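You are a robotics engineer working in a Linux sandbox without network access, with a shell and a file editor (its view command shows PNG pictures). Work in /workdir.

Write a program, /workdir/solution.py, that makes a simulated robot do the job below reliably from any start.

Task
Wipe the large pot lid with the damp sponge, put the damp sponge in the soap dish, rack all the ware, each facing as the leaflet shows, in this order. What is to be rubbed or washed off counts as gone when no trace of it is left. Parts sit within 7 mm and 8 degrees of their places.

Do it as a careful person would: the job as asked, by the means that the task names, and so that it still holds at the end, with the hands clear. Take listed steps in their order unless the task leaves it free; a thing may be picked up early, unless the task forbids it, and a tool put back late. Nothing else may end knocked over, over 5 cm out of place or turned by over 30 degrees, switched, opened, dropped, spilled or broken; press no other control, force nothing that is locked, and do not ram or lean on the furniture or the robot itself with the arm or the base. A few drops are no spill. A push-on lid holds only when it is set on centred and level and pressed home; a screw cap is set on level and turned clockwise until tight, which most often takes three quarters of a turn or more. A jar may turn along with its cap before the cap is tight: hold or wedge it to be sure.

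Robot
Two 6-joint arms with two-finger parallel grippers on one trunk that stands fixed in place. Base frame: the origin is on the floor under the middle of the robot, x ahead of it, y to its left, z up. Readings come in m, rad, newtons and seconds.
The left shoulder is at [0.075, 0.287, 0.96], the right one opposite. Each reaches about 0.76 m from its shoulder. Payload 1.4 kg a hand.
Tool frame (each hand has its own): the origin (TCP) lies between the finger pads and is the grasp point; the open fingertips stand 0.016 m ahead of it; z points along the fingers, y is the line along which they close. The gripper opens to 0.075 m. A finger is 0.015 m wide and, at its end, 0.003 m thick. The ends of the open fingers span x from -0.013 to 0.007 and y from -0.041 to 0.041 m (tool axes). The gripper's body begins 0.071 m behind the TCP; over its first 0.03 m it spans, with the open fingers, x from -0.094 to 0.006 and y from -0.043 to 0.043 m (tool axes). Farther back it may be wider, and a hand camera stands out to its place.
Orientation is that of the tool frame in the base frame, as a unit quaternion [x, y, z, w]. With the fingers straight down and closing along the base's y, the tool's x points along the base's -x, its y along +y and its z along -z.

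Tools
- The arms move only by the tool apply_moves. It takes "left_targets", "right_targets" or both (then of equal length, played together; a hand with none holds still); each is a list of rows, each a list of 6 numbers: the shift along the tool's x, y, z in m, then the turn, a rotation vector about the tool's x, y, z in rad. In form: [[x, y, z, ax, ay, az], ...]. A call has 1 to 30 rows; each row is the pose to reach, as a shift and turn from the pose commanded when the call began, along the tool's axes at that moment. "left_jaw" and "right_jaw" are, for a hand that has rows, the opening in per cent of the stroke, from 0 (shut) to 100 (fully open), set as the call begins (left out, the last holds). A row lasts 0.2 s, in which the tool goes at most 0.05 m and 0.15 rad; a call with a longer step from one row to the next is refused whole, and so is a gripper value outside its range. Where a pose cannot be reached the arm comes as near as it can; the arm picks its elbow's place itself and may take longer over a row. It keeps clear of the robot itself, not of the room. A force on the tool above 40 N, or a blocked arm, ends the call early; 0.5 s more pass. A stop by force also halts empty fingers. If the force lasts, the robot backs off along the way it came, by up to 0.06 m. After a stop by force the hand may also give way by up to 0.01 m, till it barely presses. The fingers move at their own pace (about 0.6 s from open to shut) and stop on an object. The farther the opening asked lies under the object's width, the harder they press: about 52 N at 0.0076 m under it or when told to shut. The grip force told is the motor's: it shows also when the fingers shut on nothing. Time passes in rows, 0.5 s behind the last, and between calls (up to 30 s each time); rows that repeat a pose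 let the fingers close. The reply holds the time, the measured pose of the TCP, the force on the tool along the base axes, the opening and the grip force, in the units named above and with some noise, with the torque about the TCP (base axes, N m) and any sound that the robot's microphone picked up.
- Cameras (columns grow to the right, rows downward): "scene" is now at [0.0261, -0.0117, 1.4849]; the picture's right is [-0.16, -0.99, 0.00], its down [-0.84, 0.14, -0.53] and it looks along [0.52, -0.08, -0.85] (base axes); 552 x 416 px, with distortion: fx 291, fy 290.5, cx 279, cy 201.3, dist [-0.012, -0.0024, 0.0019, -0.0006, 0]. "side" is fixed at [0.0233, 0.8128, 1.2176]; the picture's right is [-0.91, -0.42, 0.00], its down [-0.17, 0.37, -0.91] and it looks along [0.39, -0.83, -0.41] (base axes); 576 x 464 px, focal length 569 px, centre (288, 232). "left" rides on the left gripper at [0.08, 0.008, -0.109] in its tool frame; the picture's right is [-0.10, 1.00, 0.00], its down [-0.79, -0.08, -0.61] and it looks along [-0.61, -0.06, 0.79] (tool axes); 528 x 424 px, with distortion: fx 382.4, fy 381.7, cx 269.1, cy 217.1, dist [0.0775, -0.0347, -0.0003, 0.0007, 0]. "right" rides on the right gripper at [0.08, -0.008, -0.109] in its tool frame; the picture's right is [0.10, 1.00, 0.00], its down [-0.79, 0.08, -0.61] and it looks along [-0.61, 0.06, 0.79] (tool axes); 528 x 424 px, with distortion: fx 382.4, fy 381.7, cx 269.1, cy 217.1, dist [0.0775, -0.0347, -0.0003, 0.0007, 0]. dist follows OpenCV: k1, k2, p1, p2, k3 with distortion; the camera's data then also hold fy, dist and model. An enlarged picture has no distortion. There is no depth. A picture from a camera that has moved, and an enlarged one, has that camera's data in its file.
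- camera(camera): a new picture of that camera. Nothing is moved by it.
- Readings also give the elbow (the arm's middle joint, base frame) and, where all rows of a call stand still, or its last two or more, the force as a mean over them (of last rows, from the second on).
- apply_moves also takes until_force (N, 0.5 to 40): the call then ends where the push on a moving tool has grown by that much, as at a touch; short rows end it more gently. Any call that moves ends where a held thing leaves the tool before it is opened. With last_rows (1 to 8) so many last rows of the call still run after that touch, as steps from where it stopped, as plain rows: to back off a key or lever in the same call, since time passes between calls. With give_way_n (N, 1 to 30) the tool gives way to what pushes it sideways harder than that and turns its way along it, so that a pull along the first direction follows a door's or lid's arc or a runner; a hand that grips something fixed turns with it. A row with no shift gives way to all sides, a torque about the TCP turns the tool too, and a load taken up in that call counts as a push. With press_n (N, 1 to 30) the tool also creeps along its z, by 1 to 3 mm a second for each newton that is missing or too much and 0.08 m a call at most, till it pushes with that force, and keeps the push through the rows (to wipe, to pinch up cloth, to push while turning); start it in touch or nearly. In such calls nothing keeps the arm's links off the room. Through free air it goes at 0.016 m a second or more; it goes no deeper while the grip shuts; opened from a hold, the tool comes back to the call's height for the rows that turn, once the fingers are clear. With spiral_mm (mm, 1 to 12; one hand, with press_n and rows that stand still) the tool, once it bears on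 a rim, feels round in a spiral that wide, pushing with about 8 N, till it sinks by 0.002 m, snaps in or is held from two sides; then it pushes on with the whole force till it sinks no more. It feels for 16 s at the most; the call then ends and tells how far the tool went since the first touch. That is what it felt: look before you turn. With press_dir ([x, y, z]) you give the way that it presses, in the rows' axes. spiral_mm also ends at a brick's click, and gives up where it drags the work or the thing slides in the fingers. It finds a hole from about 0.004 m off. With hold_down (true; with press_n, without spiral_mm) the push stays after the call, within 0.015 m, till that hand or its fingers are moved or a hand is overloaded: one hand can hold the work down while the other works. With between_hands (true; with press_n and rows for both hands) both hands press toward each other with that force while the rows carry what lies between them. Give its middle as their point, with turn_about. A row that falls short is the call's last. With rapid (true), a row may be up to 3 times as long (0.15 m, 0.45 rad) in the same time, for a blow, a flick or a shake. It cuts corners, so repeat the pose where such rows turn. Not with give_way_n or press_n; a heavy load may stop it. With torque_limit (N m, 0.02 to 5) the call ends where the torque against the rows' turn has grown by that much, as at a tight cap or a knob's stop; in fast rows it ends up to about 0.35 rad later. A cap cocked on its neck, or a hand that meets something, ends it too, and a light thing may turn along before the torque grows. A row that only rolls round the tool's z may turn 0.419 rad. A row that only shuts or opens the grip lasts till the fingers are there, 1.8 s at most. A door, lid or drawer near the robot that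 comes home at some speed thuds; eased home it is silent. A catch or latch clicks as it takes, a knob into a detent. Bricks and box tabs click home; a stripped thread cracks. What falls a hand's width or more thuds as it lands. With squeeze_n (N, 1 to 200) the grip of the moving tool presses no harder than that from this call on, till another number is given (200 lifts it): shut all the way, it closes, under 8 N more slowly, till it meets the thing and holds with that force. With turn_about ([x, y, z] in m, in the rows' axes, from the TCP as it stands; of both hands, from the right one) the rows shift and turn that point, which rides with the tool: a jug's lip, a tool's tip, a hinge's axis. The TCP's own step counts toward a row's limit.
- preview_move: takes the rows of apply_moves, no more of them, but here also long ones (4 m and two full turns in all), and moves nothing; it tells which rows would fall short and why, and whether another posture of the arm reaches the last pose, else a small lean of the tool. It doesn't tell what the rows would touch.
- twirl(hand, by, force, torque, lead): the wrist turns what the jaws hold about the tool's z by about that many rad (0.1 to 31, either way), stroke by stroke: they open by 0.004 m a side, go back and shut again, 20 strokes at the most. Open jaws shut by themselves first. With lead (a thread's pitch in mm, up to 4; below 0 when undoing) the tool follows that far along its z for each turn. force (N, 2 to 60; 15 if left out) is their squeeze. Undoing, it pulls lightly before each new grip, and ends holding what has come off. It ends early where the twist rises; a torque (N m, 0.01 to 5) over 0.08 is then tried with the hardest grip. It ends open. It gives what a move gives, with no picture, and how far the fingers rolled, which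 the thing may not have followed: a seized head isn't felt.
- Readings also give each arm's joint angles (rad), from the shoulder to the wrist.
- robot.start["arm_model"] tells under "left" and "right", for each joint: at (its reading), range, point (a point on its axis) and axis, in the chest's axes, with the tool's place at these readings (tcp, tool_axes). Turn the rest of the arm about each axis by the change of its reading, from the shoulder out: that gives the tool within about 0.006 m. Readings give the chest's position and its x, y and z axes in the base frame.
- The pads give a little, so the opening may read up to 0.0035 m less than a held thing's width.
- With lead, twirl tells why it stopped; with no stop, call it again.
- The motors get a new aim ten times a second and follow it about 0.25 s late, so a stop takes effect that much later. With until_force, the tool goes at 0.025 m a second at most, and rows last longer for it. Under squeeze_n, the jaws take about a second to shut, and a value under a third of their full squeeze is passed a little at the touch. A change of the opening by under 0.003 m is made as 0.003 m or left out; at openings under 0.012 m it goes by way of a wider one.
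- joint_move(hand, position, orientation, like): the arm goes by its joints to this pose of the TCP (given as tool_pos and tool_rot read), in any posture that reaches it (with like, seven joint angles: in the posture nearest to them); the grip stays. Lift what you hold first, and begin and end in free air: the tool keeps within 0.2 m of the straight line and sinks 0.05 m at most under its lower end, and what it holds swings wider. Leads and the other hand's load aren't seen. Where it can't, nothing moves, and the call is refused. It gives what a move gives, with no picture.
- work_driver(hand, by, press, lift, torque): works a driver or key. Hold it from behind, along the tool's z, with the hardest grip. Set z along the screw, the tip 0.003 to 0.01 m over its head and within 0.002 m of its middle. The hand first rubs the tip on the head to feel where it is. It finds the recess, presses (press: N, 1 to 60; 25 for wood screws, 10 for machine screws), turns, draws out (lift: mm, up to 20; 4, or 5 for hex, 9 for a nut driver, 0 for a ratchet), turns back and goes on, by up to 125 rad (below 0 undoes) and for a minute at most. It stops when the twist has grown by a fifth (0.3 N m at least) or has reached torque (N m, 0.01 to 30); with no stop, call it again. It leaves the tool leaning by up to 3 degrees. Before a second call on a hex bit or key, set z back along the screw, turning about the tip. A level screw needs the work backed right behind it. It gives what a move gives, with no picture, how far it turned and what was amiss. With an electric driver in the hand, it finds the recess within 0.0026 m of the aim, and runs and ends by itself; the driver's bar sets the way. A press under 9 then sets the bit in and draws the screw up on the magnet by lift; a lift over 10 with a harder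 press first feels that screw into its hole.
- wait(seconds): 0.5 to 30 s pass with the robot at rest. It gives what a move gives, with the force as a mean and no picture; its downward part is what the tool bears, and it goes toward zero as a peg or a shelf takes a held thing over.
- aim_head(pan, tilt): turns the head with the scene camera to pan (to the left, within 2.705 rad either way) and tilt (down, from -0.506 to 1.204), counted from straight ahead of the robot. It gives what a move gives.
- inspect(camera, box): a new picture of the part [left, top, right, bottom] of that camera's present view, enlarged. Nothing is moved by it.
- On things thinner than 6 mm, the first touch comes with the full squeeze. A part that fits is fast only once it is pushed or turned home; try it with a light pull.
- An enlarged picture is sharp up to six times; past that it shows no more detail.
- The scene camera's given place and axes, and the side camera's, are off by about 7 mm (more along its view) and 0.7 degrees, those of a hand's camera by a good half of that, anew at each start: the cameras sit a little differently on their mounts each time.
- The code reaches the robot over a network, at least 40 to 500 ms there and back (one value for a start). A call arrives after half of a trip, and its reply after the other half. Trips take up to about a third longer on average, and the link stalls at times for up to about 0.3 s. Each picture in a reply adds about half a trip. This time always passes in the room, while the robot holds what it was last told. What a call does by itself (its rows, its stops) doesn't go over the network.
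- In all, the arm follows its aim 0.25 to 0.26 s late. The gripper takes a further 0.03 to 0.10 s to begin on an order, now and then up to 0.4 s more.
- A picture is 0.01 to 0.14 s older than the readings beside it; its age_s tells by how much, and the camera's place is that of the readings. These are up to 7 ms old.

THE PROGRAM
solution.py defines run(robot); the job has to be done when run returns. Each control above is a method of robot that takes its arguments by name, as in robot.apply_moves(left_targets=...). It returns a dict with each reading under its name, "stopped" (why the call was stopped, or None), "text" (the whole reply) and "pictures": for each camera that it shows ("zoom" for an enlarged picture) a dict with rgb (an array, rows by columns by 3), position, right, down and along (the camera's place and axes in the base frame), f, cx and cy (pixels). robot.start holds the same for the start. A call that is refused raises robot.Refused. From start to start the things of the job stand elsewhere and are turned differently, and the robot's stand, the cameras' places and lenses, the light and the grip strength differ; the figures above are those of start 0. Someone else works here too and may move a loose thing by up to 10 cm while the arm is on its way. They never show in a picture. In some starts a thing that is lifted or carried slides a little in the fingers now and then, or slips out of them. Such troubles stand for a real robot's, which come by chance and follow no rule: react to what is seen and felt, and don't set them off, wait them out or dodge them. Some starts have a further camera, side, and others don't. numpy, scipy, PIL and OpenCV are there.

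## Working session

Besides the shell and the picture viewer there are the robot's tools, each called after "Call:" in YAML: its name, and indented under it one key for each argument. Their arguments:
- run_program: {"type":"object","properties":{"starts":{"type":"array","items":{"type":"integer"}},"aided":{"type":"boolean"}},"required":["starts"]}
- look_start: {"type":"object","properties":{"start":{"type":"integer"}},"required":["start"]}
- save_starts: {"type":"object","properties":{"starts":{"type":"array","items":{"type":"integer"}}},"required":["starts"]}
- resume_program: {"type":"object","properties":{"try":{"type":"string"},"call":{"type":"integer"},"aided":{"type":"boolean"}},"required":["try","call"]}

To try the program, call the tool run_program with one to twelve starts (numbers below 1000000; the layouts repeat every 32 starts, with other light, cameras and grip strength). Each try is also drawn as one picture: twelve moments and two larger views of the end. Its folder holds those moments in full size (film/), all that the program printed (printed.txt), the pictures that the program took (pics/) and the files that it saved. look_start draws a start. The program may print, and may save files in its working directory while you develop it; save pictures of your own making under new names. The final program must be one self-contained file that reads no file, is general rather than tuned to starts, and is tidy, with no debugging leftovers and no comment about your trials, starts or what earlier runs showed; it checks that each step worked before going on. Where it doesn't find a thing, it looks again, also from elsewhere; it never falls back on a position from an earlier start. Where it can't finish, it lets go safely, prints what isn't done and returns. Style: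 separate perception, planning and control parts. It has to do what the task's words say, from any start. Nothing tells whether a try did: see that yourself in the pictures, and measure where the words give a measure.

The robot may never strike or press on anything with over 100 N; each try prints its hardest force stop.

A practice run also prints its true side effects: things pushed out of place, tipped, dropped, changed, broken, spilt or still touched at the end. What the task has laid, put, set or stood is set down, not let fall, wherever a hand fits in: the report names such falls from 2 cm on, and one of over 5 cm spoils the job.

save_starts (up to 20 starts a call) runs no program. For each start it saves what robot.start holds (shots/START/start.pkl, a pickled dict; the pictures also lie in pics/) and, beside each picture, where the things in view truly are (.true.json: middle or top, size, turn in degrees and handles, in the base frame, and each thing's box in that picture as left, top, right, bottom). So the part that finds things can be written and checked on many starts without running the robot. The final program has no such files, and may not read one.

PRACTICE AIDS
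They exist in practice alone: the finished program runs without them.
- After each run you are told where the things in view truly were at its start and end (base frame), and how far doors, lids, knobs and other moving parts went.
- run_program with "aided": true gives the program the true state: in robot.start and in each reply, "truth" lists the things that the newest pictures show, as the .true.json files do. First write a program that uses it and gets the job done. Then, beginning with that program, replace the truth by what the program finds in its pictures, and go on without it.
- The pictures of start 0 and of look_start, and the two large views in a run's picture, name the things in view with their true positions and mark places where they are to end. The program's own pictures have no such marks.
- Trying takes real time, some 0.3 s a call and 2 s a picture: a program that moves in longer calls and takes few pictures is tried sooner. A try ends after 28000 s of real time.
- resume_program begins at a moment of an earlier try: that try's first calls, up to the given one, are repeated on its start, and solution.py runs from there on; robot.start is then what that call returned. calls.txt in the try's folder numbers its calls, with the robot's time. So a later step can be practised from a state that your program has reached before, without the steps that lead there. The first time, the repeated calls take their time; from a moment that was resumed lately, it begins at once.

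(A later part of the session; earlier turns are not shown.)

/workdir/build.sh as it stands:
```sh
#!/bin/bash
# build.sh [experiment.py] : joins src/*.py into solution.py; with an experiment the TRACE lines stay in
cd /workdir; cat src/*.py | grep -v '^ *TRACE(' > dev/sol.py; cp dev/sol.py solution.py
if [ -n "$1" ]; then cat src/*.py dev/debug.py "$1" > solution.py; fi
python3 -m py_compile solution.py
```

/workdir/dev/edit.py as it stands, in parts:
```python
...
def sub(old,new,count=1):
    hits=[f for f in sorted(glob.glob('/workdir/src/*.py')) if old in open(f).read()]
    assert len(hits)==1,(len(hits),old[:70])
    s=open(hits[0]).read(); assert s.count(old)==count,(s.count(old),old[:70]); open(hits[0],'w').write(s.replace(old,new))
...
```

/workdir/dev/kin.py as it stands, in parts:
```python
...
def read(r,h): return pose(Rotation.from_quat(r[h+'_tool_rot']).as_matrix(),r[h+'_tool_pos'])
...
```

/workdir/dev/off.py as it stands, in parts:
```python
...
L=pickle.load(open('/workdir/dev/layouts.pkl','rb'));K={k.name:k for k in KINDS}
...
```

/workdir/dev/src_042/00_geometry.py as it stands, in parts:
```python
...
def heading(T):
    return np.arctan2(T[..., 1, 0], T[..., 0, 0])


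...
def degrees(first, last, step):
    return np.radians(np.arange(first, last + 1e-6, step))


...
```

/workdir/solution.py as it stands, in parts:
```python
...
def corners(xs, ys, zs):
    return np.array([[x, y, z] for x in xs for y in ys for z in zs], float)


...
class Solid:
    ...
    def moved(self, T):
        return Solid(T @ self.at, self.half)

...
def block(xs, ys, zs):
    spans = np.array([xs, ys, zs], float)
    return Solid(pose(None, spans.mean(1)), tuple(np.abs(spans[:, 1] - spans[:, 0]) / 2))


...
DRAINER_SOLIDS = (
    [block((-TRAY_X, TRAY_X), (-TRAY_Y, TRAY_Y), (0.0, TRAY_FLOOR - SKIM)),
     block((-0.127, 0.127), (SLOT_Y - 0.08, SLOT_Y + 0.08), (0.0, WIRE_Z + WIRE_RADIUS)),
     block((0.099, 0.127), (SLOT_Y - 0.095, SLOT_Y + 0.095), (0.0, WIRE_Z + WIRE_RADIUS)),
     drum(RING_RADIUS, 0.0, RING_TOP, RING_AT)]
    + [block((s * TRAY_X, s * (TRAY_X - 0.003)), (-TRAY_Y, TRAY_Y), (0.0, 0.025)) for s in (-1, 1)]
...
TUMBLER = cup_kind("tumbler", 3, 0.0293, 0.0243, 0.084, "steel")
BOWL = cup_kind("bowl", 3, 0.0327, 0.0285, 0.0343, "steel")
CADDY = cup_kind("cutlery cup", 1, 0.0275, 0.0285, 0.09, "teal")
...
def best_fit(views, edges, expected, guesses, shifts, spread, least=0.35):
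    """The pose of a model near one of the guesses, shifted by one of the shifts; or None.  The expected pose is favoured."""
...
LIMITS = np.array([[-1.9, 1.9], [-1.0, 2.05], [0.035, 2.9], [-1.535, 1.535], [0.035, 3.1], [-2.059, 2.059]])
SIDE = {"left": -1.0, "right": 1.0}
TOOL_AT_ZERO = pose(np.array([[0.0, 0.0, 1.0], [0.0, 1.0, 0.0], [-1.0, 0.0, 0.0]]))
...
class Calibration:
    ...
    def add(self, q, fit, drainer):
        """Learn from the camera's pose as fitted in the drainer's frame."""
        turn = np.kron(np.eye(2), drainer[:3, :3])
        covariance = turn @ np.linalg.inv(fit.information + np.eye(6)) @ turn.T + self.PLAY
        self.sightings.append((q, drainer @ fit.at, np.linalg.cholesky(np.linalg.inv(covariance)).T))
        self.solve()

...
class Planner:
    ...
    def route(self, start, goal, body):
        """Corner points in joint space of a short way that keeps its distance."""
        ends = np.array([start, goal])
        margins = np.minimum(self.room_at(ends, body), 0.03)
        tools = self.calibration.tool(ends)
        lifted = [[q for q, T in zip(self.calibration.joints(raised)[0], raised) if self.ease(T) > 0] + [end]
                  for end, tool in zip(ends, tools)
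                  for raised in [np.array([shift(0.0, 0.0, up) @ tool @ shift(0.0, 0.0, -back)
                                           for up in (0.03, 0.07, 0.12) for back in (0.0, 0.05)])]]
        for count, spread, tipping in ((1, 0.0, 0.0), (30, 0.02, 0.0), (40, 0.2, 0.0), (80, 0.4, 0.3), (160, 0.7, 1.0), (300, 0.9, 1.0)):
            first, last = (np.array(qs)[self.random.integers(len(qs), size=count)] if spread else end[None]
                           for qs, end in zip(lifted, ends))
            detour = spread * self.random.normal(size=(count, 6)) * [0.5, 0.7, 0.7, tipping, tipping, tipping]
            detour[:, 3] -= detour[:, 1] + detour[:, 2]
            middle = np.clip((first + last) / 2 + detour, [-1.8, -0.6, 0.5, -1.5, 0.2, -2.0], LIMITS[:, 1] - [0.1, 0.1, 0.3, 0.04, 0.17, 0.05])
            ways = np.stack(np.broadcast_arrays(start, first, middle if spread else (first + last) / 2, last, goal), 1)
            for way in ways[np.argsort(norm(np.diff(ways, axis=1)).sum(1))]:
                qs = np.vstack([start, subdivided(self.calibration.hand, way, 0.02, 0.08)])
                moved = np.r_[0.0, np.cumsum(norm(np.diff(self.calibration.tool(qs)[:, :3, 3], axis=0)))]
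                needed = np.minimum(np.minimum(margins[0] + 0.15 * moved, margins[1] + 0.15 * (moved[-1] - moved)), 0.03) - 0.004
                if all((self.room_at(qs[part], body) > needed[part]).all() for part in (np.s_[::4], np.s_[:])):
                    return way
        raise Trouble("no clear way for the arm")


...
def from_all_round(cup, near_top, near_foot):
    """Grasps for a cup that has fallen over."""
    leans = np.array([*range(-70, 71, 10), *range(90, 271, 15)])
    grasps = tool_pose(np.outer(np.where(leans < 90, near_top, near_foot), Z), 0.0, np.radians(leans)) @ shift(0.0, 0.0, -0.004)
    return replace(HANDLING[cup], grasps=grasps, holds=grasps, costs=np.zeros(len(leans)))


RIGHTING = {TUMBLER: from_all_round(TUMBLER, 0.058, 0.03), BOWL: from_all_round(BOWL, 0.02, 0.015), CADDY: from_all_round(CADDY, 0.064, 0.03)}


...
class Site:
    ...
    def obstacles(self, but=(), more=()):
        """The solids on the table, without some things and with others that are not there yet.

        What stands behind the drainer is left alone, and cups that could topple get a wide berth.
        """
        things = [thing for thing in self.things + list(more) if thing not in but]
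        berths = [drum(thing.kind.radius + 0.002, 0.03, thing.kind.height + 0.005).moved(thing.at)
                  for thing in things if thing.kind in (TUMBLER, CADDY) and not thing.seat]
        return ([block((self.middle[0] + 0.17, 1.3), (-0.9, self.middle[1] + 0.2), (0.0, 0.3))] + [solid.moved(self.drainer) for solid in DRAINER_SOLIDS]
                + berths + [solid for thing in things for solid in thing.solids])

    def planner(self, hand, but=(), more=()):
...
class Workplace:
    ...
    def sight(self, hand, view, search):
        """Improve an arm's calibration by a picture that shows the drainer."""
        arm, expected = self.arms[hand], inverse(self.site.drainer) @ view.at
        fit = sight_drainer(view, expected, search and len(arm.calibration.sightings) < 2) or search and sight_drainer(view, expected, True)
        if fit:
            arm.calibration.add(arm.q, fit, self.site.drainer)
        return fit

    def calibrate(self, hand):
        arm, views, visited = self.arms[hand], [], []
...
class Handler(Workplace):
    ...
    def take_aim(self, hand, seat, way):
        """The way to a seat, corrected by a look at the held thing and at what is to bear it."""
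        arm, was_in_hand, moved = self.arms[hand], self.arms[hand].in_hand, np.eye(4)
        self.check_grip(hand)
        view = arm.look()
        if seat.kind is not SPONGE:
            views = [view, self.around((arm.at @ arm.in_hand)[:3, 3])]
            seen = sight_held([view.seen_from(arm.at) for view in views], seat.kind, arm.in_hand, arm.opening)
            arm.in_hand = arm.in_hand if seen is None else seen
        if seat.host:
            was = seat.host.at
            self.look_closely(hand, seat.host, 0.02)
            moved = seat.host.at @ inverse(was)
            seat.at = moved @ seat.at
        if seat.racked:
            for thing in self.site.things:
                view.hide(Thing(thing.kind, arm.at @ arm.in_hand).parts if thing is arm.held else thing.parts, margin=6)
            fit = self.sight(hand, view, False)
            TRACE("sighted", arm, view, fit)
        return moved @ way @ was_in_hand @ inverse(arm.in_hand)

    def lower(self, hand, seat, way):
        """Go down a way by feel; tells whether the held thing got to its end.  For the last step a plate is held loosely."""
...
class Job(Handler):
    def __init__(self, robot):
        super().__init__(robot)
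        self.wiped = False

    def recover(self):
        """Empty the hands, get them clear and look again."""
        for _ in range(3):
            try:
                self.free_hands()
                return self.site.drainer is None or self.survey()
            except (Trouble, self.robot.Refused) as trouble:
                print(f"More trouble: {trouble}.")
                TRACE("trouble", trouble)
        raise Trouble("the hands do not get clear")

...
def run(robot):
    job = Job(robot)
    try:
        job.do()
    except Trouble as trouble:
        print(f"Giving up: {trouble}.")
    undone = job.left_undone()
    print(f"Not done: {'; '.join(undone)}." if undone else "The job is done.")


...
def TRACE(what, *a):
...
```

```bash
cd /workdir && cat src/30_things.py; cat dev/full.py; wc -l dev/debug.py
```

```text
# ======================================================================================
# Perception: the things
# ======================================================================================

def inner_edges(view, kind, at, step):
    """The edges that show within a thing's outline; on a plate those of its wall, where that faces the camera."""
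    points, normals = along_loops(view, kind.lines, at, step)
    camera = at[:3, 3]
    if kind is PLATE:
        wall = Z - points * [1.0, 1.0, 0.0] * 1.05 / norm(points[:, :2])[:, None]
        seen = np.sign(camera[2] - FLANGE_Z) * ((camera - points) * wall).sum(1) > 0.15 * norm(camera - points)
    else:
        seen = (camera[2] > points[:, 2]) == (points[:, 2] > 0)
    return points[seen], normals[seen]


def thing_edges(kind, on_table=True, step=3.0):
    """The edge model of a kind of thing, for fit_pose.  On the table a plate's foot merges with its shadow."""
    def edges(view, at):
        found = [outline(view, kind.parts[:1] if kind is PLATE and on_table else kind.parts, at, step), inner_edges(view, kind, at, step)]
        if kind.tint == "black" and at[2, 3] > 0:
            found.append(outline(view, kind.parts[-1:], at, step / 2))
        points, normals = (np.vstack(column) for column in zip(*found))
        keep = ~view.looked_up(view.hidden, view.project(points, at)[0])
        return view.smooth, points[keep], normals[keep]
    return edges


def edge_scores(views, edges, at, shifts=np.zeros((1, 3))):
    """How well a model's edges match pictures (0 to 1) when its pose `at` is shifted by each of `shifts`."""
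    sums, count = np.zeros(len(shifts)), 0
    for view in views:
        _, points, normals = edges(view, inverse(at) @ view.at)
        if len(points) >= 20:
            pick = np.linspace(0, len(points) - 1, min(len(points), 90)).astype(int)
            (nx, ny), points = normals[pick].T, carried(at, points[pick])
            grain = np.vstack([view.sample(view.grain, view.project(points + shifts[k:k + 5000, None])[0])
                               for k in range(0, len(shifts), 5000)])
            sums, count = sums + grain[..., 0] @ (nx * nx - ny * ny) + grain[..., 1] @ (2 * nx * ny), count + len(pick)
    return sums / max(count, 1)


def tints(view):
    """Masks of the colours that things have, judged against the colour of the table."""
    tone = np.log(cv2.GaussianBlur(view.smooth, (0, 0), 1.5) + 5)
    warm = (tone[..., 0] - tone[..., 2] > 0.2) & (tone[..., 0] > np.percentile(tone[..., 0], 50))
    red, green, blue = (tone - np.median(tone[warm], axis=0)).transpose(2, 0, 1)
    masks = {"any": np.ones_like(warm), "black": np.maximum(red + 0.4, blue) < -0.6,
             "steel": (blue - red > 0.17) & (green - red < 0.35) & (green - red > -0.03),
             "green": (green - red > 0.4) & (green - blue > 0.0), "teal": (blue - red > 0.9) & (green - red > 0.55)}
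    return masks | {"pink or green": masks["green"] | (red - green > 0.08) & (blue - green > 0.12)}


def sightings(view, kind, spots, tint=None):
    """The best matches (score, pose) of a kind of thing lying at one of these spots."""
    if tint is not None:
        pixels = view.project(spots + kind.height * Z)[0]
        spots = spots[view.looked_up(tint, pixels) & view.inside(pixels)]
    cells, cell_of = np.unique(np.floor(spots / 0.06), axis=0, return_inverse=True)
    matches, edges = [], thing_edges(kind)
    for cell in range(len(cells)):
        here = spots[cell_of == cell]
        for yaw in [0.0] if kind.round else degrees(-90, 84, 6):
            scores = edge_scores([view], edges, pose(None, here.mean(0)) @ spin(Z, yaw), here - here.mean(0))
            matches.append((scores.max(), pose(None, here[scores.argmax()]) @ spin(Z, yaw)))
    found = []
    for score, at in sorted(matches, key=lambda match: -match[0]):
        if score > 0.2 and len(found) < 2 * kind.count + 2 and all(norm(at[:3, 3] - old[:3, 3]) > 0.015 for _, old in found):
            at = fit_pose([view], edges, at, at, (0.01, 0.01, 1e-4, 1e-3, 1e-3, 0.1), (3, 2, 2)).at
            found.append((edge_scores([view], edges, at)[0], at))
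    return found


def best_fit(views, edges, expected, guesses, shifts, spread, least=0.35):
    """The pose of a model near one of the guesses, shifted by one of the shifts; or None.  The expected pose is favoured."""
    off = np.hypot(0.05 * norm(gap(guesses, expected)[:, None, 3:]), norm(shifts))
    scores = np.array([edge_scores(views, edges, at, shifts) for at in guesses]) + 0.22 * np.exp(-0.5 * (off / 0.008) ** 2)
    guess, step = np.unravel_index(scores.argmax(), scores.shape)
    at = fit_pose(views, edges, pose(None, shifts[step]) @ guesses[guess], guesses[guess], spread, (4, 3, 2, 2)).at
    score = edge_scores(views, edges, at)[0]
    TRACE("fit", views, edges, expected, at, score)
    return at if score > least else None


def sight_lying(view, thing, reach):
    """A lying thing's pose from a close picture, if it is within `reach` of where it was; else None."""
    steps, rises = np.linspace(-2 * reach, 2 * reach, 41), np.arange(-0.008, 0.0081, 0.001 if thing.kind is PLATE else 0.004)
    guesses = thing.at @ spin(Z, np.zeros(1) if thing.kind.round else degrees(-12, 12, 3))
    spread = (0.005, 0.005, 0.004, 0.012, 0.012, 0.001 if thing.kind.round else 0.3)
    if thing.astray:
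        guesses = (guesses[::2, None] @ pose(matrix(corners(degrees(-6, 6, 6), degrees(-6, 6, 6), (0.0,))))).reshape(-1, 4, 4)
        rises, spread, reach = np.arange(-0.012, 0.0121, 0.003), (0.008, 0.06), 1.6 * reach
    at = best_fit([view], thing_edges(thing.kind), thing.at, guesses, corners(steps, steps, rises), spread)
    return at if at is not None and norm(at[:2, 3] - thing.at[:2, 3]) < reach else None


def plate_in_fingers(in_hand, opening, share=1.0):
    """A held plate's pose with its tilt made good: the wider the fingers stand, the less it has lined up with them."""
    tilt = np.radians(1.5 + share * 6000 * max(opening - 0.0023, 0.0)) + np.arcsin(in_hand[2, 2])
    return PINCH @ spin(X, -np.sign(in_hand[1, 2]) * tilt) @ inverse(PINCH) @ in_hand


def sight_held(views, kind, in_hand, opening):
    """The pose of a held thing in the tool frame, or None.  The views' poses are given in that frame; the hand's own is first."""
    edges, steps, pinch, give = thing_edges(kind, False), np.arange(-0.014, 0.0141, 0.001), shift(0.0, 0.0, 0.006), 1.0
    if kind is PLATE:
        steps, pinch, give = steps[10:-10], PINCH, 0.03
        in_hand = max(plate_in_fingers(in_hand, opening, np.linspace(0.5, 1.4, 10)),
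                      key=lambda at: edge_scores(views[:1], edges, at, np.outer(steps / 4, Y)).max())
    guesses = pinch @ spin(Y, degrees(-24, 24, 3)) @ inverse(pinch) @ in_hand
    return best_fit(views, edges, in_hand, guesses, corners(steps, (0.0,), steps), (0.004, 0.001 * give, 0.004, 0.02 * give, 0.02, 0.01 * give))


def is_seated(view, seat, least=0.35):
    """Whether a picture shows a thing in this seat of the drainer."""
    steps = np.arange(-0.008, 0.0081, 0.002)
    at = best_fit([view], thing_edges(seat.kind, False), seat.rest, seat.rest[None], corners(steps, steps, (-0.002, 0.0, 0.002)),
                  (0.004, 0.05), least)
    return (at is not None and norm(at[:3, 3] - seat.rest[:3, 3]) < 0.007
            and angle_between(at[:3, 2], seat.rest[:3, 2]) < np.radians(8))


def yellowness(view, lid, angles, glare):
    """How much yellower the middle ring of the dome is than its borders, at these angles of the lid; NaN where unseen."""
    radii = np.array([[0.026, 0.028, 0.03], [0.045, 0.048, 0.051], [0.063, 0.065, 0.067]]).ravel()
    points = carried(lid.at @ spin(Z, angles), np.c_[radii, 0 * radii, DOME_TOP - radii ** 2 / (2 * DOME_RADIUS)])
    pixels = view.project(points)[0]
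    colours = view.sample(view.smooth, pixels)
    seen = view.inside(pixels) & ~view.looked_up(view.hidden, pixels) & (colours.max(-1) < glare)
    tone = np.where(seen, np.log((colours[..., 0] + 10) / (colours[..., 2] + 10)), np.nan)
    return tone.reshape(-1, 3, 3).mean(2) @ [-0.5, 1.0, -0.5]


def find_stain(view, lid):
    """The angle of the stain's middle in the lid's frame, or None if no stain stands out."""
    angles = degrees(0, 357, 3)
    stained = np.nan_to_num(yellowness(view, lid, angles, 245)) > 0.08
    if stained.sum() < 15:
        return None
    middle = np.angle(np.exp(1j * angles[stained]).sum())
    offsets = np.angle(np.exp(1j * (angles[stained] - middle)))
    return middle + np.percentile(offsets[np.abs(offsets) < 1.9], (4, 96)).mean()


def is_clean(view, lid):
    """Whether no trace of yellow shows on the arc about the lid's x."""
    tones = yellowness(view, lid, degrees(-54, 54, 2), np.inf)
    tones = tones[np.isfinite(tones)]
    TRACE("clean", view, tones)
    return len(tones) > 12 and np.median(tones) < 0.015


def find_things(view, drainer, known):
    """The things that lie on the table around the drainer, besides those that are known."""
    spots = drainer[:3, 3] + corners(np.arange(-0.4, 0.25, 0.0025), np.arange(-0.66, 0.66, 0.0025), (0.0,))
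    spots = spots[DRAINER_SOLIDS[0].moved(drainer).distance(spots) > 0.02]
    colours = tints(view)
    matches = [(score - 0.15 * (kind is PLATE), Thing(kind, at)) for kind in set(missing_from(known))
               for score, at in sightings(view, kind, spots, colours[kind.tint]) if score > 0.48]
    things = list(known)
    for _, thing in sorted(matches, key=lambda match: -match[0]):
        if view.shows(thing.parts) > 0.55 and thing.kind in missing_from(things) and not any(overlap(thing, old) for old in things):
            things.append(thing)
    return things[len(known):]


def changes(view, before):
    """Where a picture differs from an earlier one of the same camera."""
    now, then = (np.log(cv2.GaussianBlur(v.smooth, (0, 0), 1.5) + 15) for v in (view, before))
    step = now - then - np.median((now - then)[::8, ::8], axis=(0, 1))
    return cv2.blur(((np.abs(step).max(2) > 0.15) & (view.hidden == 0)).astype(np.float32), (41, 41)) > 0.2


class Relief:
    """How high the convex parts on the table reach, from place to place."""

    CELL, CORNER = 0.002, np.array([0.0, -1.0])

    def __init__(self, parts):
        self.heights = np.zeros((1000, 700), np.float32)
        for part in sorted(parts, key=lambda part: part[:, 2].max()):
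            cv2.fillConvexPoly(self.heights, cv2.convexHull(self.cells(part)), float(part[:, 2].max()))
        self.heights = cv2.dilate(self.heights, np.ones((3, 3)))

    def cells(self, points):
        return np.round((points[..., :2] - self.CORNER) / self.CELL).astype(np.int32)

    def bearing(self, spot, underside):
        """The frame in which a thing with this underside (points, by the origin) would come to rest over a spot."""
        columns, rows = self.cells(spot + underside).T
        slopes = corners(np.arange(-0.6, 0.61, 0.04), np.arange(-0.6, 0.61, 0.04), (1.0,))
        rises = (self.heights[rows, columns] - slopes @ underside.T).max(1)
        best = np.argmin(rises + 0.001 * norm(slopes))
        return pose(matrix(np.cross(slopes[best], Z)), spot + rises[best] * Z)

    def resting_poses(self, kind, spot):
        """The poses in which a fallen thing may lie over a spot."""
        disc = np.vstack([circle(r, 0.0, 40) for r in np.arange(kind.radius * (1.0 if kind.round else 0.7), 0.0, -0.006)])
        disc[:, 2] = np.clip(norm(disc) - 0.05, 0.0, 0.0125) * (kind is PLATE)
        stances = spin(Z, np.zeros(1) if kind.round else degrees(-90, 80, 10))
        if kind in CUPS:
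            stances = np.concatenate([stances, [shift(0.0, 0.0, kind.height) @ spin(Y, np.pi)], on_side(kind, degrees(0, 350, 10))])
        return self.bearing(spot, disc) @ stances


def find_stray(view, before, kind, relief, spots):
    """The best match (score, pose) of a kind of thing that may lie in any way near one of the spots, and did not before."""
    edges, steps, middle = thing_edges(kind), np.arange(-0.016, 0.0161, 0.002), [kind.height / 2 * Z]
    shifts, matches, changed = corners(steps, steps, (0.0,)), [], changes(view, before)
    for spot in spots[view.looked_up(cv2.dilate(changed.astype(np.uint8), np.ones((61, 61))), view.project(spots + 0.04 * Z)[0])]:
        for at in relief.resting_poses(kind, spot):
            if view.looked_up(changed, view.project(carried(at, middle))[0])[0]:
                scores = edge_scores([view], edges, at, shifts)
                matches.append((scores.max(), pose(None, shifts[scores.argmax()]) @ at))
    fitted = [fit_pose([view], edges, at, at, (0.01, 0.01, 0.002, 0.04, 0.04, 0.15), (6, 4, 3, 2, 2)).at
              for _, at in sorted(matches, key=lambda match: -match[0])[:25]]
    matches = [(edge_scores([view], edges, at)[0], at) for at in fitted if view.shows(Thing(kind, at).parts) > 0.55]
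    return max(((score, at) for score, at in matches if score > edge_scores([before], edges, at)[0] + 0.2),
               key=lambda match: match[0], default=(0.0, None))


def overlap(a, b):
    """Whether two things cannot both be there; the sponge may lie on anything."""
    reach = sum(thing.kind.radius * (1.0 if thing.kind.round else 0.55) for thing in (a, b))
    return not (a.seat or b.seat or SPONGE in (a.kind, b.kind)) and norm(a.at[:2, 3] - b.at[:2, 3]) < 0.7 * reach


def table_front(view, drainer):
    """The x of the table's front edge, from a whole scene picture."""
    xs = drainer[0, 3] - np.arange(0.16, 0.48, 0.002)
    grid = np.stack(np.meshgrid(xs, drainer[1, 3] + np.arange(-0.5, 0.5, 0.01), [0.0], indexing="ij"), -1)[:, :, 0]
    red = np.percentile(view.sample(view.smooth, view.project(grid)[0])[..., 0], 70, axis=1)
    return xs[np.argmax(np.append(red[:-1], 0.0) < 0.7 * np.median(red[:50]))] + 0.01


def run(robot):
    w = begin(robot); guarded(w, w.do)
107 dev/debug.py
```

```bash
cd /workdir && ls; ls shots | head -50 | tr '\n' ' '; echo; cat dev/dry.py; cat dev/off.py | head -80
```

```text
__pycache__
build.sh
dev
m.sh
pics
runs
shots
solution.py
src
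start0
0 1 10 11 12 13 14 15 16 17 18 19 2 20 21 22 23 24 25 26 27 28 29 3 30 31 4 5 6 7 8 9 
# dry run of the planning for whole layouts
from off import *
def ap(m,o):
    if m is None: o.append('NONE');raise Trouble('none')
    o.append('%s%s:%s%.1f'%(m.thing.kind.name.replace('large ','L').replace('small ','S')[:4],'' if m.seat.racked else '>',m.hand[0],m.merit))
    m.thing.at=m.seat.at;m.thing.seat=m.seat if m.seat.racked else None
mode=sys.argv[1]
for s in [int(x) for x in sys.argv[2:]] or range(32):
    w=world(s);site=w.site;o=[];t0=time.time()
    lid,sp,dish=site.the(LARGE_LID),site.the(SPONGE),site.the(DISH)
    try:
        plan=plan_wipe(site);o.append('W%.1f@%d,%d/%d/%d'%(plan.merit,*(100*plan.at[:2,3]),np.degrees(heading(plan.at)),lean_of(plan.hold)))
        if covers(plan.at,sp): ap(move_aside(site,sp,plan),o)
        if norm(gap(plan.at,lid.at)[:2])>0.001: ap(direct_move(site,lid,seat_on_table(LARGE_LID,plan.at)),o)
        m=grip_for_wiping(site,sp,plan)
        if m is None or m.merit<GOOD:
            for x in plan_moves(site,[sp],seat_on_dome(lid,heading(plan.at))) or [None]: ap(x,o)
            m=grip_for_wiping(site,sp,plan)
        o.append('grip%.1f'%(m.merit if m else -9))
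        d=ways_to_seat(site.planner(plan.wiper,(sp,)),seat_in_dish(dish),plan.hold[None])[0][0]
        if d<GOOD:
            sp.at=seat_on_dome(lid,heading(plan.at)).at;o.append('rest')
            for x in plan_moves(site,[sp],seat_in_dish(dish)) or [None]: ap(x,o)
        else: o.append('dish%.1f'%d)
    except Trouble as e: o.append('!!'+str(e))
    sp.at=seat_in_dish(dish).at;o.append('(%.0fs)'%(time.time()-t0))
    if mode=='all':
        d=plan_pull(site)
        if d:
            h,wy=way_to_pull(site,d);o.append('PULL%.0f,%.0f%s/%d'%(d.slide*1000,d.y*1000,h[0],lean_of(wy[0])))
            site.move_drainer(site.drainer@d.effect)
        for _ in range(30):
            moves=next_moves(site,[t for k in WARE for t in site.loose(k)])
            if not moves: break
            ap(moves[0],o)
        o.append('LEFT %s'%[x.kind.name for x in site.open_seats()] if site.open_seats() else 'ok')
    print(s,' '.join(o),'%.0fs'%(time.time()-t0),flush=True)
from sol import *
import pickle,time,json,sys,types
import sol as _s
np.set_printoptions(precision=2,suppress=True,linewidth=200)
L=pickle.load(open('/workdir/dev/layouts.pkl','rb'));K={k.name:k for k in KINDS}
ST=pickle.load(open('/workdir/shots/0/start.pkl','rb'));FR=pickle.load(open('/workdir/dev/fronts.pkl','rb'))
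Kind.__repr__=lambda s:s.name
class R: start=ST
def world(s):
    w=Job(R);t=w.site;t.drainer=L[s][0];t.front=FR[s];t.things=[Thing(K[n],at) for n,at in L[s][1]];t.seats=seats_in(t.drainer);t.middle=t.drainer[:3,3]
    for h,a in w.arms.items(): a.q=a.aim=a.calibration.joints(PARKED[h])[0]
    return w
_m=types.ModuleType('solx');sys.modules['solx']=_m
_m.__dict__.update({k:v for k,v in _s.__dict__.items() if isinstance(v,type)});_m._kind=lambda n:K[n]
def load(p): return pickle.load(open('/workdir/runs/'+p+'.pkl','rb'))[1]
def pic(run,name):
    p=json.load(open(f'/workdir/runs/{run}/pics/{name}.json'));p['rgb']=cv2.imread(f'/workdir/runs/{run}/pics/{name}.png')[:,:,::-1];return View(p)
def dots(im,v,P,c,k=1,r=1):
    for u in v.project(P)[0]: cv2.circle(im,(int((u[0]+.5)*k*16-8),int((u[1]+.5)*k*16-8)),int(16*r),c,-1,cv2.LINE_AA,4)
def lean_of(g): return round(float(np.degrees(angle_between(g[:3,2],-Z))))
import glob,os
def names(run,cam):
    return sorted((int(os.path.basename(f).split('_')[0]),os.path.basename(f)[:-5]) for f in glob.glob(f'/workdir/runs/{run}/pics/*_{cam}.json'))
def handpic(w,run,name):
    h=name.split('_')[1];v=pic(run,name);c=w.arms[h].calibration
    q=backward(h,v.told@inverse(c.nominal_mount))[0];v.at=c.tool(q)@c.mount();v.q=q;return v
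def surveys(run):
    "groups of consecutive scene zooms"
    ns=[n for n in names(run,'zoom')];gs=[]
    for k,n in ns:
        if gs and gs[-1][-1][0]==k-1: gs[-1].append((k,n))
        else: gs.append([(k,n)])
    return [[n for _,n in g] for g in gs if len(g)>8]
def mosaic(w,run,group,area=None):
    vs=[pic(run,n) for n in group]
    for v in vs: v.at=w.scene.at@inverse(w.scene.told)@v.told
    if area is None: area=w.site.drainer[:3,3]+corners((-0.4,0.26),(-0.7,0.7),(0.0,0.09))
    return overhead_view(vs,area)
def unpacked(d):
    v = View.__new__(View); v.rgb = cv2.imdecode(d['jpg'], 1); v.hidden = cv2.imdecode(d['hidden'], 0); v.focal, v.centre, v.at = d['focal'], d['centre'], d['at']
    v.height, v.width = v.hidden.shape; v.told = v.at; v.smooth = cv2.GaussianBlur(v.rgb.astype(np.float32), (0, 0), 0.7); return v
def drawn(view, models, colours=None):
    im = view.rgb[:, :, ::-1].copy()
    for k, (edges, at) in enumerate(models):
        at = inverse(at) @ view.at; _, p, n = edges(view, at)
        for u in view.project(p[::2], at)[0]: cv2.circle(im, (int(u[0] * 16), int(u[1] * 16)), 10, colours[k] if colours else (0, 0, 255), -1, cv2.LINE_AA, 4)
    return im
def sheet(ims,cols,name='m'):
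    h,w=ims[0].shape[:2];ims=[cv2.resize(i,(w,h)) for i in ims]
    while len(ims)%cols: ims.append(ims[0]*0)
    cv2.imwrite('/workdir/pics/%s.png'%name,np.vstack([np.hstack(ims[i:i+cols]) for i in range(0,len(ims),cols)]))
```

Call:
look_start:
  start: 18

```text
t: 0.0
left_tool_pos: [0.2852, 0.1741, 1.001]
left_tool_rot: [0.004, 1.0, -0.004, 0.002]
left_wrist_force: [0.2, -0.5, 0.2]
left_wrist_torque: [0.0, 0.01, -0.02]
left_opening: 0.0749
left_grip_force: 0.0
left_joint angles: [0.435, 0.091, 0.0, 1.646, 1.398, 1.564, 0.426]
left_elbow: [0.1002, 0.2811, 1.223]
right_tool_pos: [0.2888, -0.4138, 0.9703]
right_tool_rot: [0.004, 1.0, -0.002, -0.005]
right_wrist_force: [-1.0, 0.5, -0.8]
right_wrist_torque: [0.0, 0.01, 0.02]
right_opening: 0.0749
right_grip_force: 0.0
right_joint angles: [-0.393, 0.098, 0.0, 1.763, 1.29, 1.578, -0.384]
right_elbow: [0.102, -0.3169, 1.2228]
chest position: [-0.0001, -0.0, 0.9599]
chest axes: [[1.0, 0.0004, 0.0], [-0.0004, 1.0, 0.0], [0.0, 0.0, 1.0]]
head pan, tilt: [-0.098, 1.011]
pictures: runs/043_start18/pics/000_scene.png, runs/043_start18/pics/000_right.png, runs/043_start18/pics/000_left.png, runs/043_start18/pics/000_side.png
```

View /workdir/runs/043_start18/pics/000_scene.png

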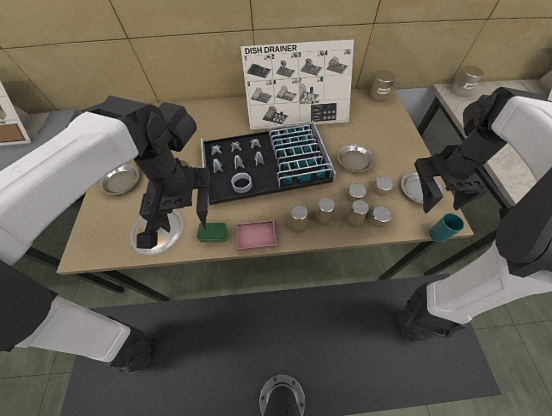

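```bash
cd /workdir && ./build.sh && cd dev && export OMP_NUM_THREADS=1 && cat > t60.py <<'E'
from off import *
for s in range(32):
    d=L[s][0];print(s,np.round(d[:2,3],3),round(float(np.degrees(heading(d)))),round(float(FR[s]),3),end=' | ')
print()
for n,at in L[18][1]: print(n,np.round(at[:2,3]*1000))
E
python3 t60.py
```

```text
0 [ 0.61 -0.13] -1 0.292 | 1 [0.66 0.01] 0 0.355 | 2 [ 0.62 -0.01] 1 0.303 | 3 [0.61 0.05] 2 0.306 | 4 [ 0.57 -0.16] -1 0.263 | 5 [ 0.63 -0.05] -1 0.316 | 6 [0.66 0.05] 8 0.311 | 7 [ 0.59 -0.01] -2 0.305 | 8 [ 0.57 -0.05] -5 0.238 | 9 [ 0.57 -0.07] 0 0.266 | 10 [ 0.6 -0.1] 1 0.304 | 11 [ 0.64 -0.01] 0 0.311 | 12 [ 0.69 -0.01] 0 0.306 | 13 [ 0.58 -0.05] 2 0.274 | 14 [ 0.63 -0.1 ] -5 0.299 | 15 [0.61 0.01] 3 0.301 | 16 [ 0.69 -0.11] -1 0.352 | 17 [ 0.62 -0.04] -1 0.306 | 18 [ 0.66 -0.02] -173 0.308 | 19 [ 0.56 -0.07] 0 0.267 | 20 [0.59 0.04] 4 0.249 | 21 [0.7  0.02] -2 0.34 | 22 [ 0.61 -0.05] 2 0.251 | 23 [0.65 0.01] -3 0.309 | 24 [ 0.61 -0.01] 1 0.306 | 25 [ 0.61 -0.04] 0 0.315 | 26 [ 0.62 -0.06] -1 0.279 | 27 [0.55 0.06] 1 0.263 | 28 [ 0.56 -0.16] -1 0.258 | 29 [ 0.65 -0.06] 0 0.354 | 30 [ 0.63 -0.05] -4 0.314 | 31 [ 0.64 -0.09] -2 0.306 | 
cutlery cup [ 309. -541.]
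soap dish [363.  33.]
sponge [384. 169.]
plate [ 485. -555.]
bowl [ 503. -420.]
tumbler [ 391. -291.]
bowl [ 386. -373.]
plate [635. 519.]
large lid [418. 353.]
plate [ 643. -360.]
tumbler [ 409. -191.]
tumbler [ 392. -105.]
bowl [ 482. -318.]
small lid [646. 329.]
```

```bash
cd /workdir/dev && cat edit.py && cat debug.py
```

```text
import re,glob
def sub(old,new,count=1):
    hits=[f for f in sorted(glob.glob('/workdir/src/*.py')) if old in open(f).read()]
    assert len(hits)==1,(len(hits),old[:70])
    s=open(hits[0]).read(); assert s.count(old)==count,(s.count(old),old[:70]); open(hits[0],'w').write(s.replace(old,new))
def redef(name,new):
    "replace a whole top-level function or a method"
    for f in sorted(glob.glob('/workdir/src/*.py')):
        s=open(f).read(); m=re.search(r'^( *)def '+name+r'\(.*?(?=\n\n+(?! {0,99}\n)(?!\1 )|\Z)',s,re.S|re.M)
        if m:
            tail=m.group(0)[len(m.group(0).rstrip('\n')):]
            open(f,'w').write(s[:m.start()]+new.strip('\n')+tail+s[m.end():]); return
    raise KeyError(name)


import pickle, os, sys, time, traceback, types
np.set_printoptions(precision=1, suppress=True, linewidth=200)
LOG = open('log.txt', 'a'); W = [None]; T0 = time.time(); NPIC = [0]; VERBOSE = [False]
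def log(*a):
    print(' '.join(str(x) for x in a)[:400], file=LOG, flush=True)
class Spy:
    def __init__(s, robot, n=0):
        s.r, s.n, s.start, s.Refused, s.t = robot, n, robot.start, robot.Refused, 0
    def __getattr__(s, k):
        if k.startswith('__'): raise AttributeError(k)
        f = getattr(s.r, k)
        def g(**kw):
            s.n += 1
            try: r = f(**kw)
            except s.Refused as e: log('  call', s.n, k, 'REFUSED', e); raise
            s.last = r; s.t = r.get('t', s.t)
            extra = [l[:90] for l in r['text'].split('\n') if not l.startswith(('t:', 'left_', 'right_', 'chest', 'head', 'left joints allow', 'right joints allow'))]
            if k not in ('camera', 'inspect') and (r.get('stopped') or extra): log('  call', s.n, k, 't', s.t, r.get('stopped'), extra)
            return r
        return g
def save(w, name):
    r = w.robot; w.robot = None; o = w.orderly; w.orderly = o and packed(o)
    for a in w.arms.values(): a.robot = None
    pickle.dump((r.n, w), open(name + '.pkl', 'wb')); log('SAVED', name, 'call', r.n, 't', r.t, 'wall %.0f' % (time.time() - T0))
    w.robot = r; w.orderly = o
    for a in w.arms.values(): a.robot = r
def resume(robot, path):
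    n, w = pickle.load(open('/workdir/runs/' + path + '.pkl', 'rb'))
    w.robot = Spy(robot, n); W[0] = w; w.orderly = getattr(w, 'orderly', None) and unpacked(w.orderly)
    for a in w.arms.values(): a.robot = w.robot
    return w
_m = types.ModuleType('solx'); sys.modules['solx'] = _m
for _k, _v in list(globals().items()):
    if isinstance(_v, type) and _v.__module__ == __name__: _v.__module__ = 'solx'; setattr(_m, _k, _v)
def _kind(name): return next(k for k in KINDS if k.name == name)
_kind.__module__ = 'solx'; _m._kind = _kind
Kind.__reduce__ = lambda s: (_kind, (s.name,))
Kind.__repr__ = lambda s: s.name
def picture(im, name):
    NPIC[0] += 1; cv2.imwrite('d%03d_%s.jpg' % (NPIC[0], name.replace(' ', '')), im, [1, 92]); return 'd%03d' % NPIC[0]
def drawn(view, models, colours=None):
    im = view.rgb[:, :, ::-1].copy()
    for k, (edges, at) in enumerate(models):
        at = inverse(at) @ view.at; _, p, n = edges(view, at)
        for u in view.project(p[::2], at)[0]: cv2.circle(im, (int(u[0] * 16), int(u[1] * 16)), 10, colours[k] if colours else (0, 0, 255), -1, cv2.LINE_AA, 4)
    return im
def draw(view, things, name): return picture(drawn(view, [(thing_edges(t.kind), t.at) for t in things]), name)
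def packed(v): return dict(jpg=cv2.imencode('.jpg', v.rgb, [1, 95])[1], hidden=cv2.imencode('.png', v.hidden)[1], focal=v.focal, centre=v.centre, at=v.at)
def unpacked(d):
    v = View.__new__(View); v.rgb = cv2.imdecode(d['jpg'], 1); v.hidden = cv2.imdecode(d['hidden'], 0); v.focal, v.centre, v.at = d['focal'], d['centre'], d['at']
    v.height, v.width = v.hidden.shape; v.told = v.at; v.smooth = cv2.GaussianBlur(v.rgb.astype(np.float32), (0, 0), 0.7); return v
def snap(w, p, name, size=0.13, cams=('side', 'scene')):
    ims = []
    for c in cams:
        if c == 'side' and not getattr(w, 'side', 0): continue
        if c in HANDS: ims.append(w.robot.camera(camera=c)['pictures'][c]['rgb']); continue
        v = w.scene if c == 'scene' else w.side
        u, z = v.project(np.array(p)); h = size * v.focal[0] / z
        b = [max(0, u[0] - h), max(0, u[1] - .8 * h), min(v.width, u[0] + h), min(v.height, u[1] + .8 * h)]
        ims.append(w.robot.inspect(camera=c, box=[int(x) for x in b])['pictures']['zoom']['rgb'])
    picture(np.hstack([cv2.resize(i[:, :, ::-1], (500, 400), interpolation=cv2.INTER_AREA) for i in ims]), name)
def lean_of(g): return round(float(np.degrees(angle_between(g[:3, 2], -Z))))
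def TRACE(what, *a):
    w = W[0]; now = 't %.0f c%d w%.0f p%.0f' % (w.robot.t, w.robot.n, time.time() - T0, time.process_time())
    if what == 'fit':
        vs, edges, guess, at, score = a; kind = next(c.cell_contents for c in edges.__closure__ if isinstance(c.cell_contents, Kind)); why = sys._getframe(2).f_code.co_name[-4:]
        ims = [drawn(v, [(edges, guess), (edges, at)], [(255, 128, 0), (0, 0, 255)]) for v in vs]
        if why == 'ated': u = np.clip(vs[0].project(guess[:3, 3])[0].astype(int) - 150, 0, None); ims = [ims[0][u[1]:u[1] + 300, u[0]:u[0] + 300]]
        name = picture(np.hstack([i[:416] for i in ims]), why + kind.name)
        if why != 'ated': pickle.dump(dict(views=[packed(v) for v in vs], kind=kind.name, guess=guess, at=at, score=score), open('%s_%s%s.pkl' % (name, why, kind.name.replace(' ', '')), 'wb'))
        log('   fit', why, kind.name, '%.2f' % score, gap(at, guess) * 1000, name)
    elif what == 'survey':
        v, seated = a; things = w.site.things
        log('survey', 'seated' if seated else 'NOT SEATED', len(things), 'MISSING' * (len(things) < 14), draw(v, things, 'survey'), 'drainer', (w.site.drainer[:2, 3] - w.site.middle[:2]) * 1000, '%.1f' % np.degrees(heading(w.site.drainer)), now)
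        pickle.dump(dict(view=packed(v), drainer=w.site.drainer, things=[(t.kind.name, t.at, bool(t.seat)) for t in things]), open('d%03d_survey.pkl' % NPIC[0], 'wb'))
        old = getattr(w, 'was', [])
        for t in things:
            if not t.seat and not any(k is t.kind and norm(p - t.at[:3, 3]) < 0.006 for k, p in old): log('   at', t.kind.name, t.at[:3, 3] * 1000, round(np.degrees(heading(t.at))))
        w.was = [(t.kind, t.at[:3, 3].copy()) for t in things]
    elif what == 'clean': log('  clean?', len(a[1]), np.percentile(a[1], (20, 50, 80)) * 100 if len(a[1]) else '', picture(a[0].rgb[:, :, ::-1], 'clean'), now)
    elif what == 'move': m = a[0]; log('MOVE', m.hand, m.thing.kind.name, m.thing.at[:3, 3] * 1000, 'to', m.seat.at[:3, 3] * 1000, 'merit %.2f' % m.merit, 'lean', lean_of(m.grasp), now)
    elif what == 'wipe': p = a[0]; log('WIPE', p.wiper, '%.2f' % p.merit, p.at[:3, 3] * 1000, round(np.degrees(heading(p.at))), 'lean', lean_of(p.hold), now); save(w, 'c%d' % w.robot.n)
    elif what == 'trouble': log('TROUBLE', a[0], now, '>'.join(f.name for f in traceback.extract_tb(a[0].__traceback__)[1:])); picture(np.hstack([cv2.resize(w.robot.camera(camera=c)['pictures'][c]['rgb'][:, :, ::-1], (530, 420)) for c in ('left', 'scene', 'right')]), 'trouble')
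    elif what == 'seen': pass
    elif what == 'drawn': log('  drawn', a[0].force, gap(a[0].at, a[0].calibration.tool(a[0].aim)) * 1000); snap(w, a[0].at[:3, 3], what, 0.07, ('side', 'scene', a[0].hand))
    elif what == 'stray':
        v, kind, changed, score, at, found = a
        if at is None: log('  STRAY none', kind.name, now); return
        log('  STRAY', kind.name, '%.2f' % score, 'plain %.2f' % edge_scores([v], thing_edges(kind), found.at)[0] if found else '', at[:3, 3] * 1000, at[:3, 2] * 100, now)
    elif what == 'pull': log('PULL', a[0], now)
    elif what == 'checkpoint': save(w, 'c%d' % w.robot.n)
    elif what == 'sighted':
        arm, v, fit = a; log('   sighted', *(('%.2f' % fit.share, fit.count, gap(w.site.drainer @ fit.at, v.at) * 1000) if fit else ()))
    else:
        arm, t = a[:2]; log('  ' + what, t.kind.name, 'open %.1f' % (arm.opening * 1000), 'F', arm.force, 'miss', gap(arm.at, arm.calibration.tool(arm.aim)) * 1000, ['%.1f' % (1000 * x) for x in a[2:]], now)
        if what == 'in' and a[2] > 0.008 or VERBOSE[0] and what in ('in', 'out'): snap(w, arm.at[:3, 3], what, 0.14, ('side', 'scene', arm.hand))
def begin(robot):
    w = W[0] = Job(Spy(robot)); w.side = 0
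    if 'side' in robot.start['pictures']: w.side = View(robot.start['pictures']['side']); w.side.at = w.site.base @ w.side.told
    return w
def guarded(w, f):
    try: f()
    except Exception: log('CRASH'); [log(l) for l in traceback.format_exc().split('\n')]; print(traceback.format_exc()[-600:])
    if w.site.drainer is not None: snap(w, w.site.drainer[:3, 3] + [0, 0, 0.05], 'end', 0.27)
    undone = w.left_undone(); log('END', undone, 't', w.robot.t, 'wall %.0f' % (time.time() - T0)); print('undone:', undone)
```

```bash
cd /workdir/dev && python3 - <<'E'
from edit import *
sub('''            fit = self.sight(hand, view, False)
            TRACE("sighted", arm, view, fit)
''','''            self.sight(hand, view, False)
''')
sub('''        if fit:
            arm.calibration.add(arm.q, fit, self.site.drainer)
        return fit
''','''        TRACE("sighted", arm, view, fit)
        if fit:
            arm.calibration.add(arm.q, fit, self.site.drainer)
''')
sub('''        self.wiped = False

''','''        self.wiped = False
        self.troubles = (Trouble, robot.Refused, ValueError, cv2.error)  # the last two: a fit or search had nothing to work on

''')
sub('except (Trouble, self.robot.Refused) as trouble:','except self.troubles as trouble:',2)
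sub('''    except Trouble as trouble:
        print(f"Giving up''','''    except job.troubles as trouble:
        print(f"Giving up''')
E
cd .. && ./build.sh && python3 -m pyflakes solution.py 2>&1 | head; python3 -m pycodestyle --max-line-length=160 solution.py 2>&1 | head -5; awk '{ if (length($0)>140) n++ } END {print n, NR}' solution.py; grep -n -B3 '^# =====' solution.py | head -60
```

```text
python3.13: No module named pyflakes
python3.13: No module named pycodestyle
4 2386
12-import numpy as np
13-from scipy.spatial.transform import Rotation
14-
15:# ======================================================================================
16-# Geometry
17:# ======================================================================================
--
151-    return Solid(shift(centre[0], centre[1], (low + high) / 2), (radius, (high - low) / 2))
152-
153-
154:# ======================================================================================
155-# Models: the drainer, the ware and the hand (m)
156:# ======================================================================================
--
402-    return np.vstack(points + [corners((-0.096,), (-0.022, 0.022), (-0.112,))])
403-
404-
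405:# ======================================================================================
406-# Perception: pictures and edge fitting
407:# ======================================================================================
--
731-    return view.told @ inverse(best.at) if best.share > 0.7 else None
732-
733-
734:# ======================================================================================
735-# Perception: the things
736:# ======================================================================================
--
964-    return xs[np.argmax(np.append(red[:-1], 0.0) < 0.7 * np.median(red[:50]))] + 0.01
965-
966-
967:# ======================================================================================
968-# Kinematics and calibration
969:# ======================================================================================
--
1092-            if round_:
1093-                trust[:count] = np.repeat(1 / np.maximum(norm(now[:count].reshape(-1, 6)) / 4, 1), 6)
1094-            self.values = self.values - np.linalg.lstsq(slopes * trust[:, None], now * trust, rcond=None)[0] * self.SPREAD
1095:# ======================================================================================
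1096-# Planning: clearance, reach and routes
1097:# ======================================================================================
--
1233-    return tools[norm((planner.calibration.joints(tools)[0][:, None] - visited) * [3, 2, 1.5, 1, 1, 0.6]).min(1).argmax()]
1234-
1235-
1236:# ======================================================================================
1237-# Planning: grasps and the ways into the seats
1238:# ======================================================================================
--
1383-    return scores.max(1), ways[np.arange(len(holds)), scores.argmax(1)]
1384-
1385-
1386:# ======================================================================================
1387-# Planning: which hand moves what, and in which order
1388:# ======================================================================================
--
1697-    return best_of(Move(score, plan.wiper, sponge, grasp, grasp) for score, grasp in zip(scores, grasps))
1698-
1699-
1700:# ======================================================================================
```

```bash
cd /workdir && python3 - <<'E'
import glob
fs=sorted(glob.glob('src/*.py'))
for f in fs:
    s=open(f).read().rstrip('\n')+('\n' if f==fs[-1] else '\n\n\n'); open(f,'w').write(s)
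E
./build.sh && cat > dev/lint.py <<'E'
import ast,re,collections
src=open('/workdir/dev/sol.py').read();tree=ast.parse(src)
words=collections.Counter(re.findall(r'[A-Za-z_]\w*',src))
for n in ast.walk(tree):
    if isinstance(n,(ast.FunctionDef,ast.ClassDef)) and words[n.name]<2 and n.name!='run': print('unused',n.name)
    if isinstance(n,ast.FunctionDef):
        st={x.id for x in ast.walk(n) if isinstance(x,ast.Name) and isinstance(x.ctx,ast.Store)}|{a.arg for a in n.args.args}
        ld={x.id for x in ast.walk(n) if isinstance(x,ast.Name) and isinstance(x.ctx,ast.Load)}
        for v in st-ld-{'_','self'}: print('unused local',n.name,v)
    if isinstance(n,ast.Attribute) and isinstance(n.ctx,ast.Store) and words[n.attr]<2: print('unused attr',n.attr)
for n in tree.body:
    if isinstance(n,ast.Assign):
        for x in ast.walk(n):
            if isinstance(x,ast.Name) and isinstance(x.ctx,ast.Store) and words[x.id]<2: print('unused const',x.id)
for i,l in enumerate(src.split('\n'),1):
    if len(l)>140: print('long',i,len(l))
    if l!=l.rstrip(): print('trailing',i)
E
python3 dev/lint.py
```

```text
long 843 144
long 1188 143
long 1290 142
long 1435 153
```

```bash
cd /workdir/dev && python3 - <<'E'
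from edit import *
sub('''    return best_fit(views, edges, in_hand, guesses, corners(steps, (0.0,), steps), (0.004, 0.001 * give, 0.004, 0.02 * give, 0.02, 0.01 * give))
''','''    spread = (0.004, 0.001 * give, 0.004, 0.02 * give, 0.02, 0.01 * give)
    return best_fit(views, edges, in_hand, guesses, corners(steps, (0.0,), steps), spread)
''')
sub('''            middle = np.clip((first + last) / 2 + detour, [-1.8, -0.6, 0.5, -1.5, 0.2, -2.0], LIMITS[:, 1] - [0.1, 0.1, 0.3, 0.04, 0.17, 0.05])
''','''            middle = np.clip((first + last) / 2 + detour, *EASY_LIMITS.T)
''')
sub('''SIDE = {"left"''','''EASY_LIMITS = np.array([[-1.8, 1.8], [-0.6, 1.95], [0.5, 2.6], [-1.5, 1.495], [0.2, 2.93], [-2.0, 2.009]])
SIDE = {"left"''')
sub('''RIGHTING = {TUMBLER: from_all_round(TUMBLER, 0.058, 0.03), BOWL: from_all_round(BOWL, 0.02, 0.015), CADDY: from_all_round(CADDY, 0.064, 0.03)}''',
'''RIGHTING = {TUMBLER: from_all_round(TUMBLER, 0.058, 0.03), BOWL: from_all_round(BOWL, 0.02, 0.015),
            CADDY: from_all_round(CADDY, 0.064, 0.03)}''')
sub('''        return ([block((self.middle[0] + 0.17, 1.3), (-0.9, self.middle[1] + 0.2), (0.0, 0.3))] + [solid.moved(self.drainer) for solid in DRAINER_SOLIDS]
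                + berths + [solid for thing in things for solid in thing.solids])
''','''        behind = block((self.middle[0] + 0.17, 1.3), (-0.9, self.middle[1] + 0.2), (0.0, 0.3))
        return ([behind] + [solid.moved(self.drainer) for solid in DRAINER_SOLIDS]
                + berths + [solid for thing in things for solid in thing.solids])
''')
E
cd .. && ./build.sh && python3 dev/lint.py; cp solution.py dev/clean_044.py; cp -r src dev/src_044
```

```text
(no output)
```

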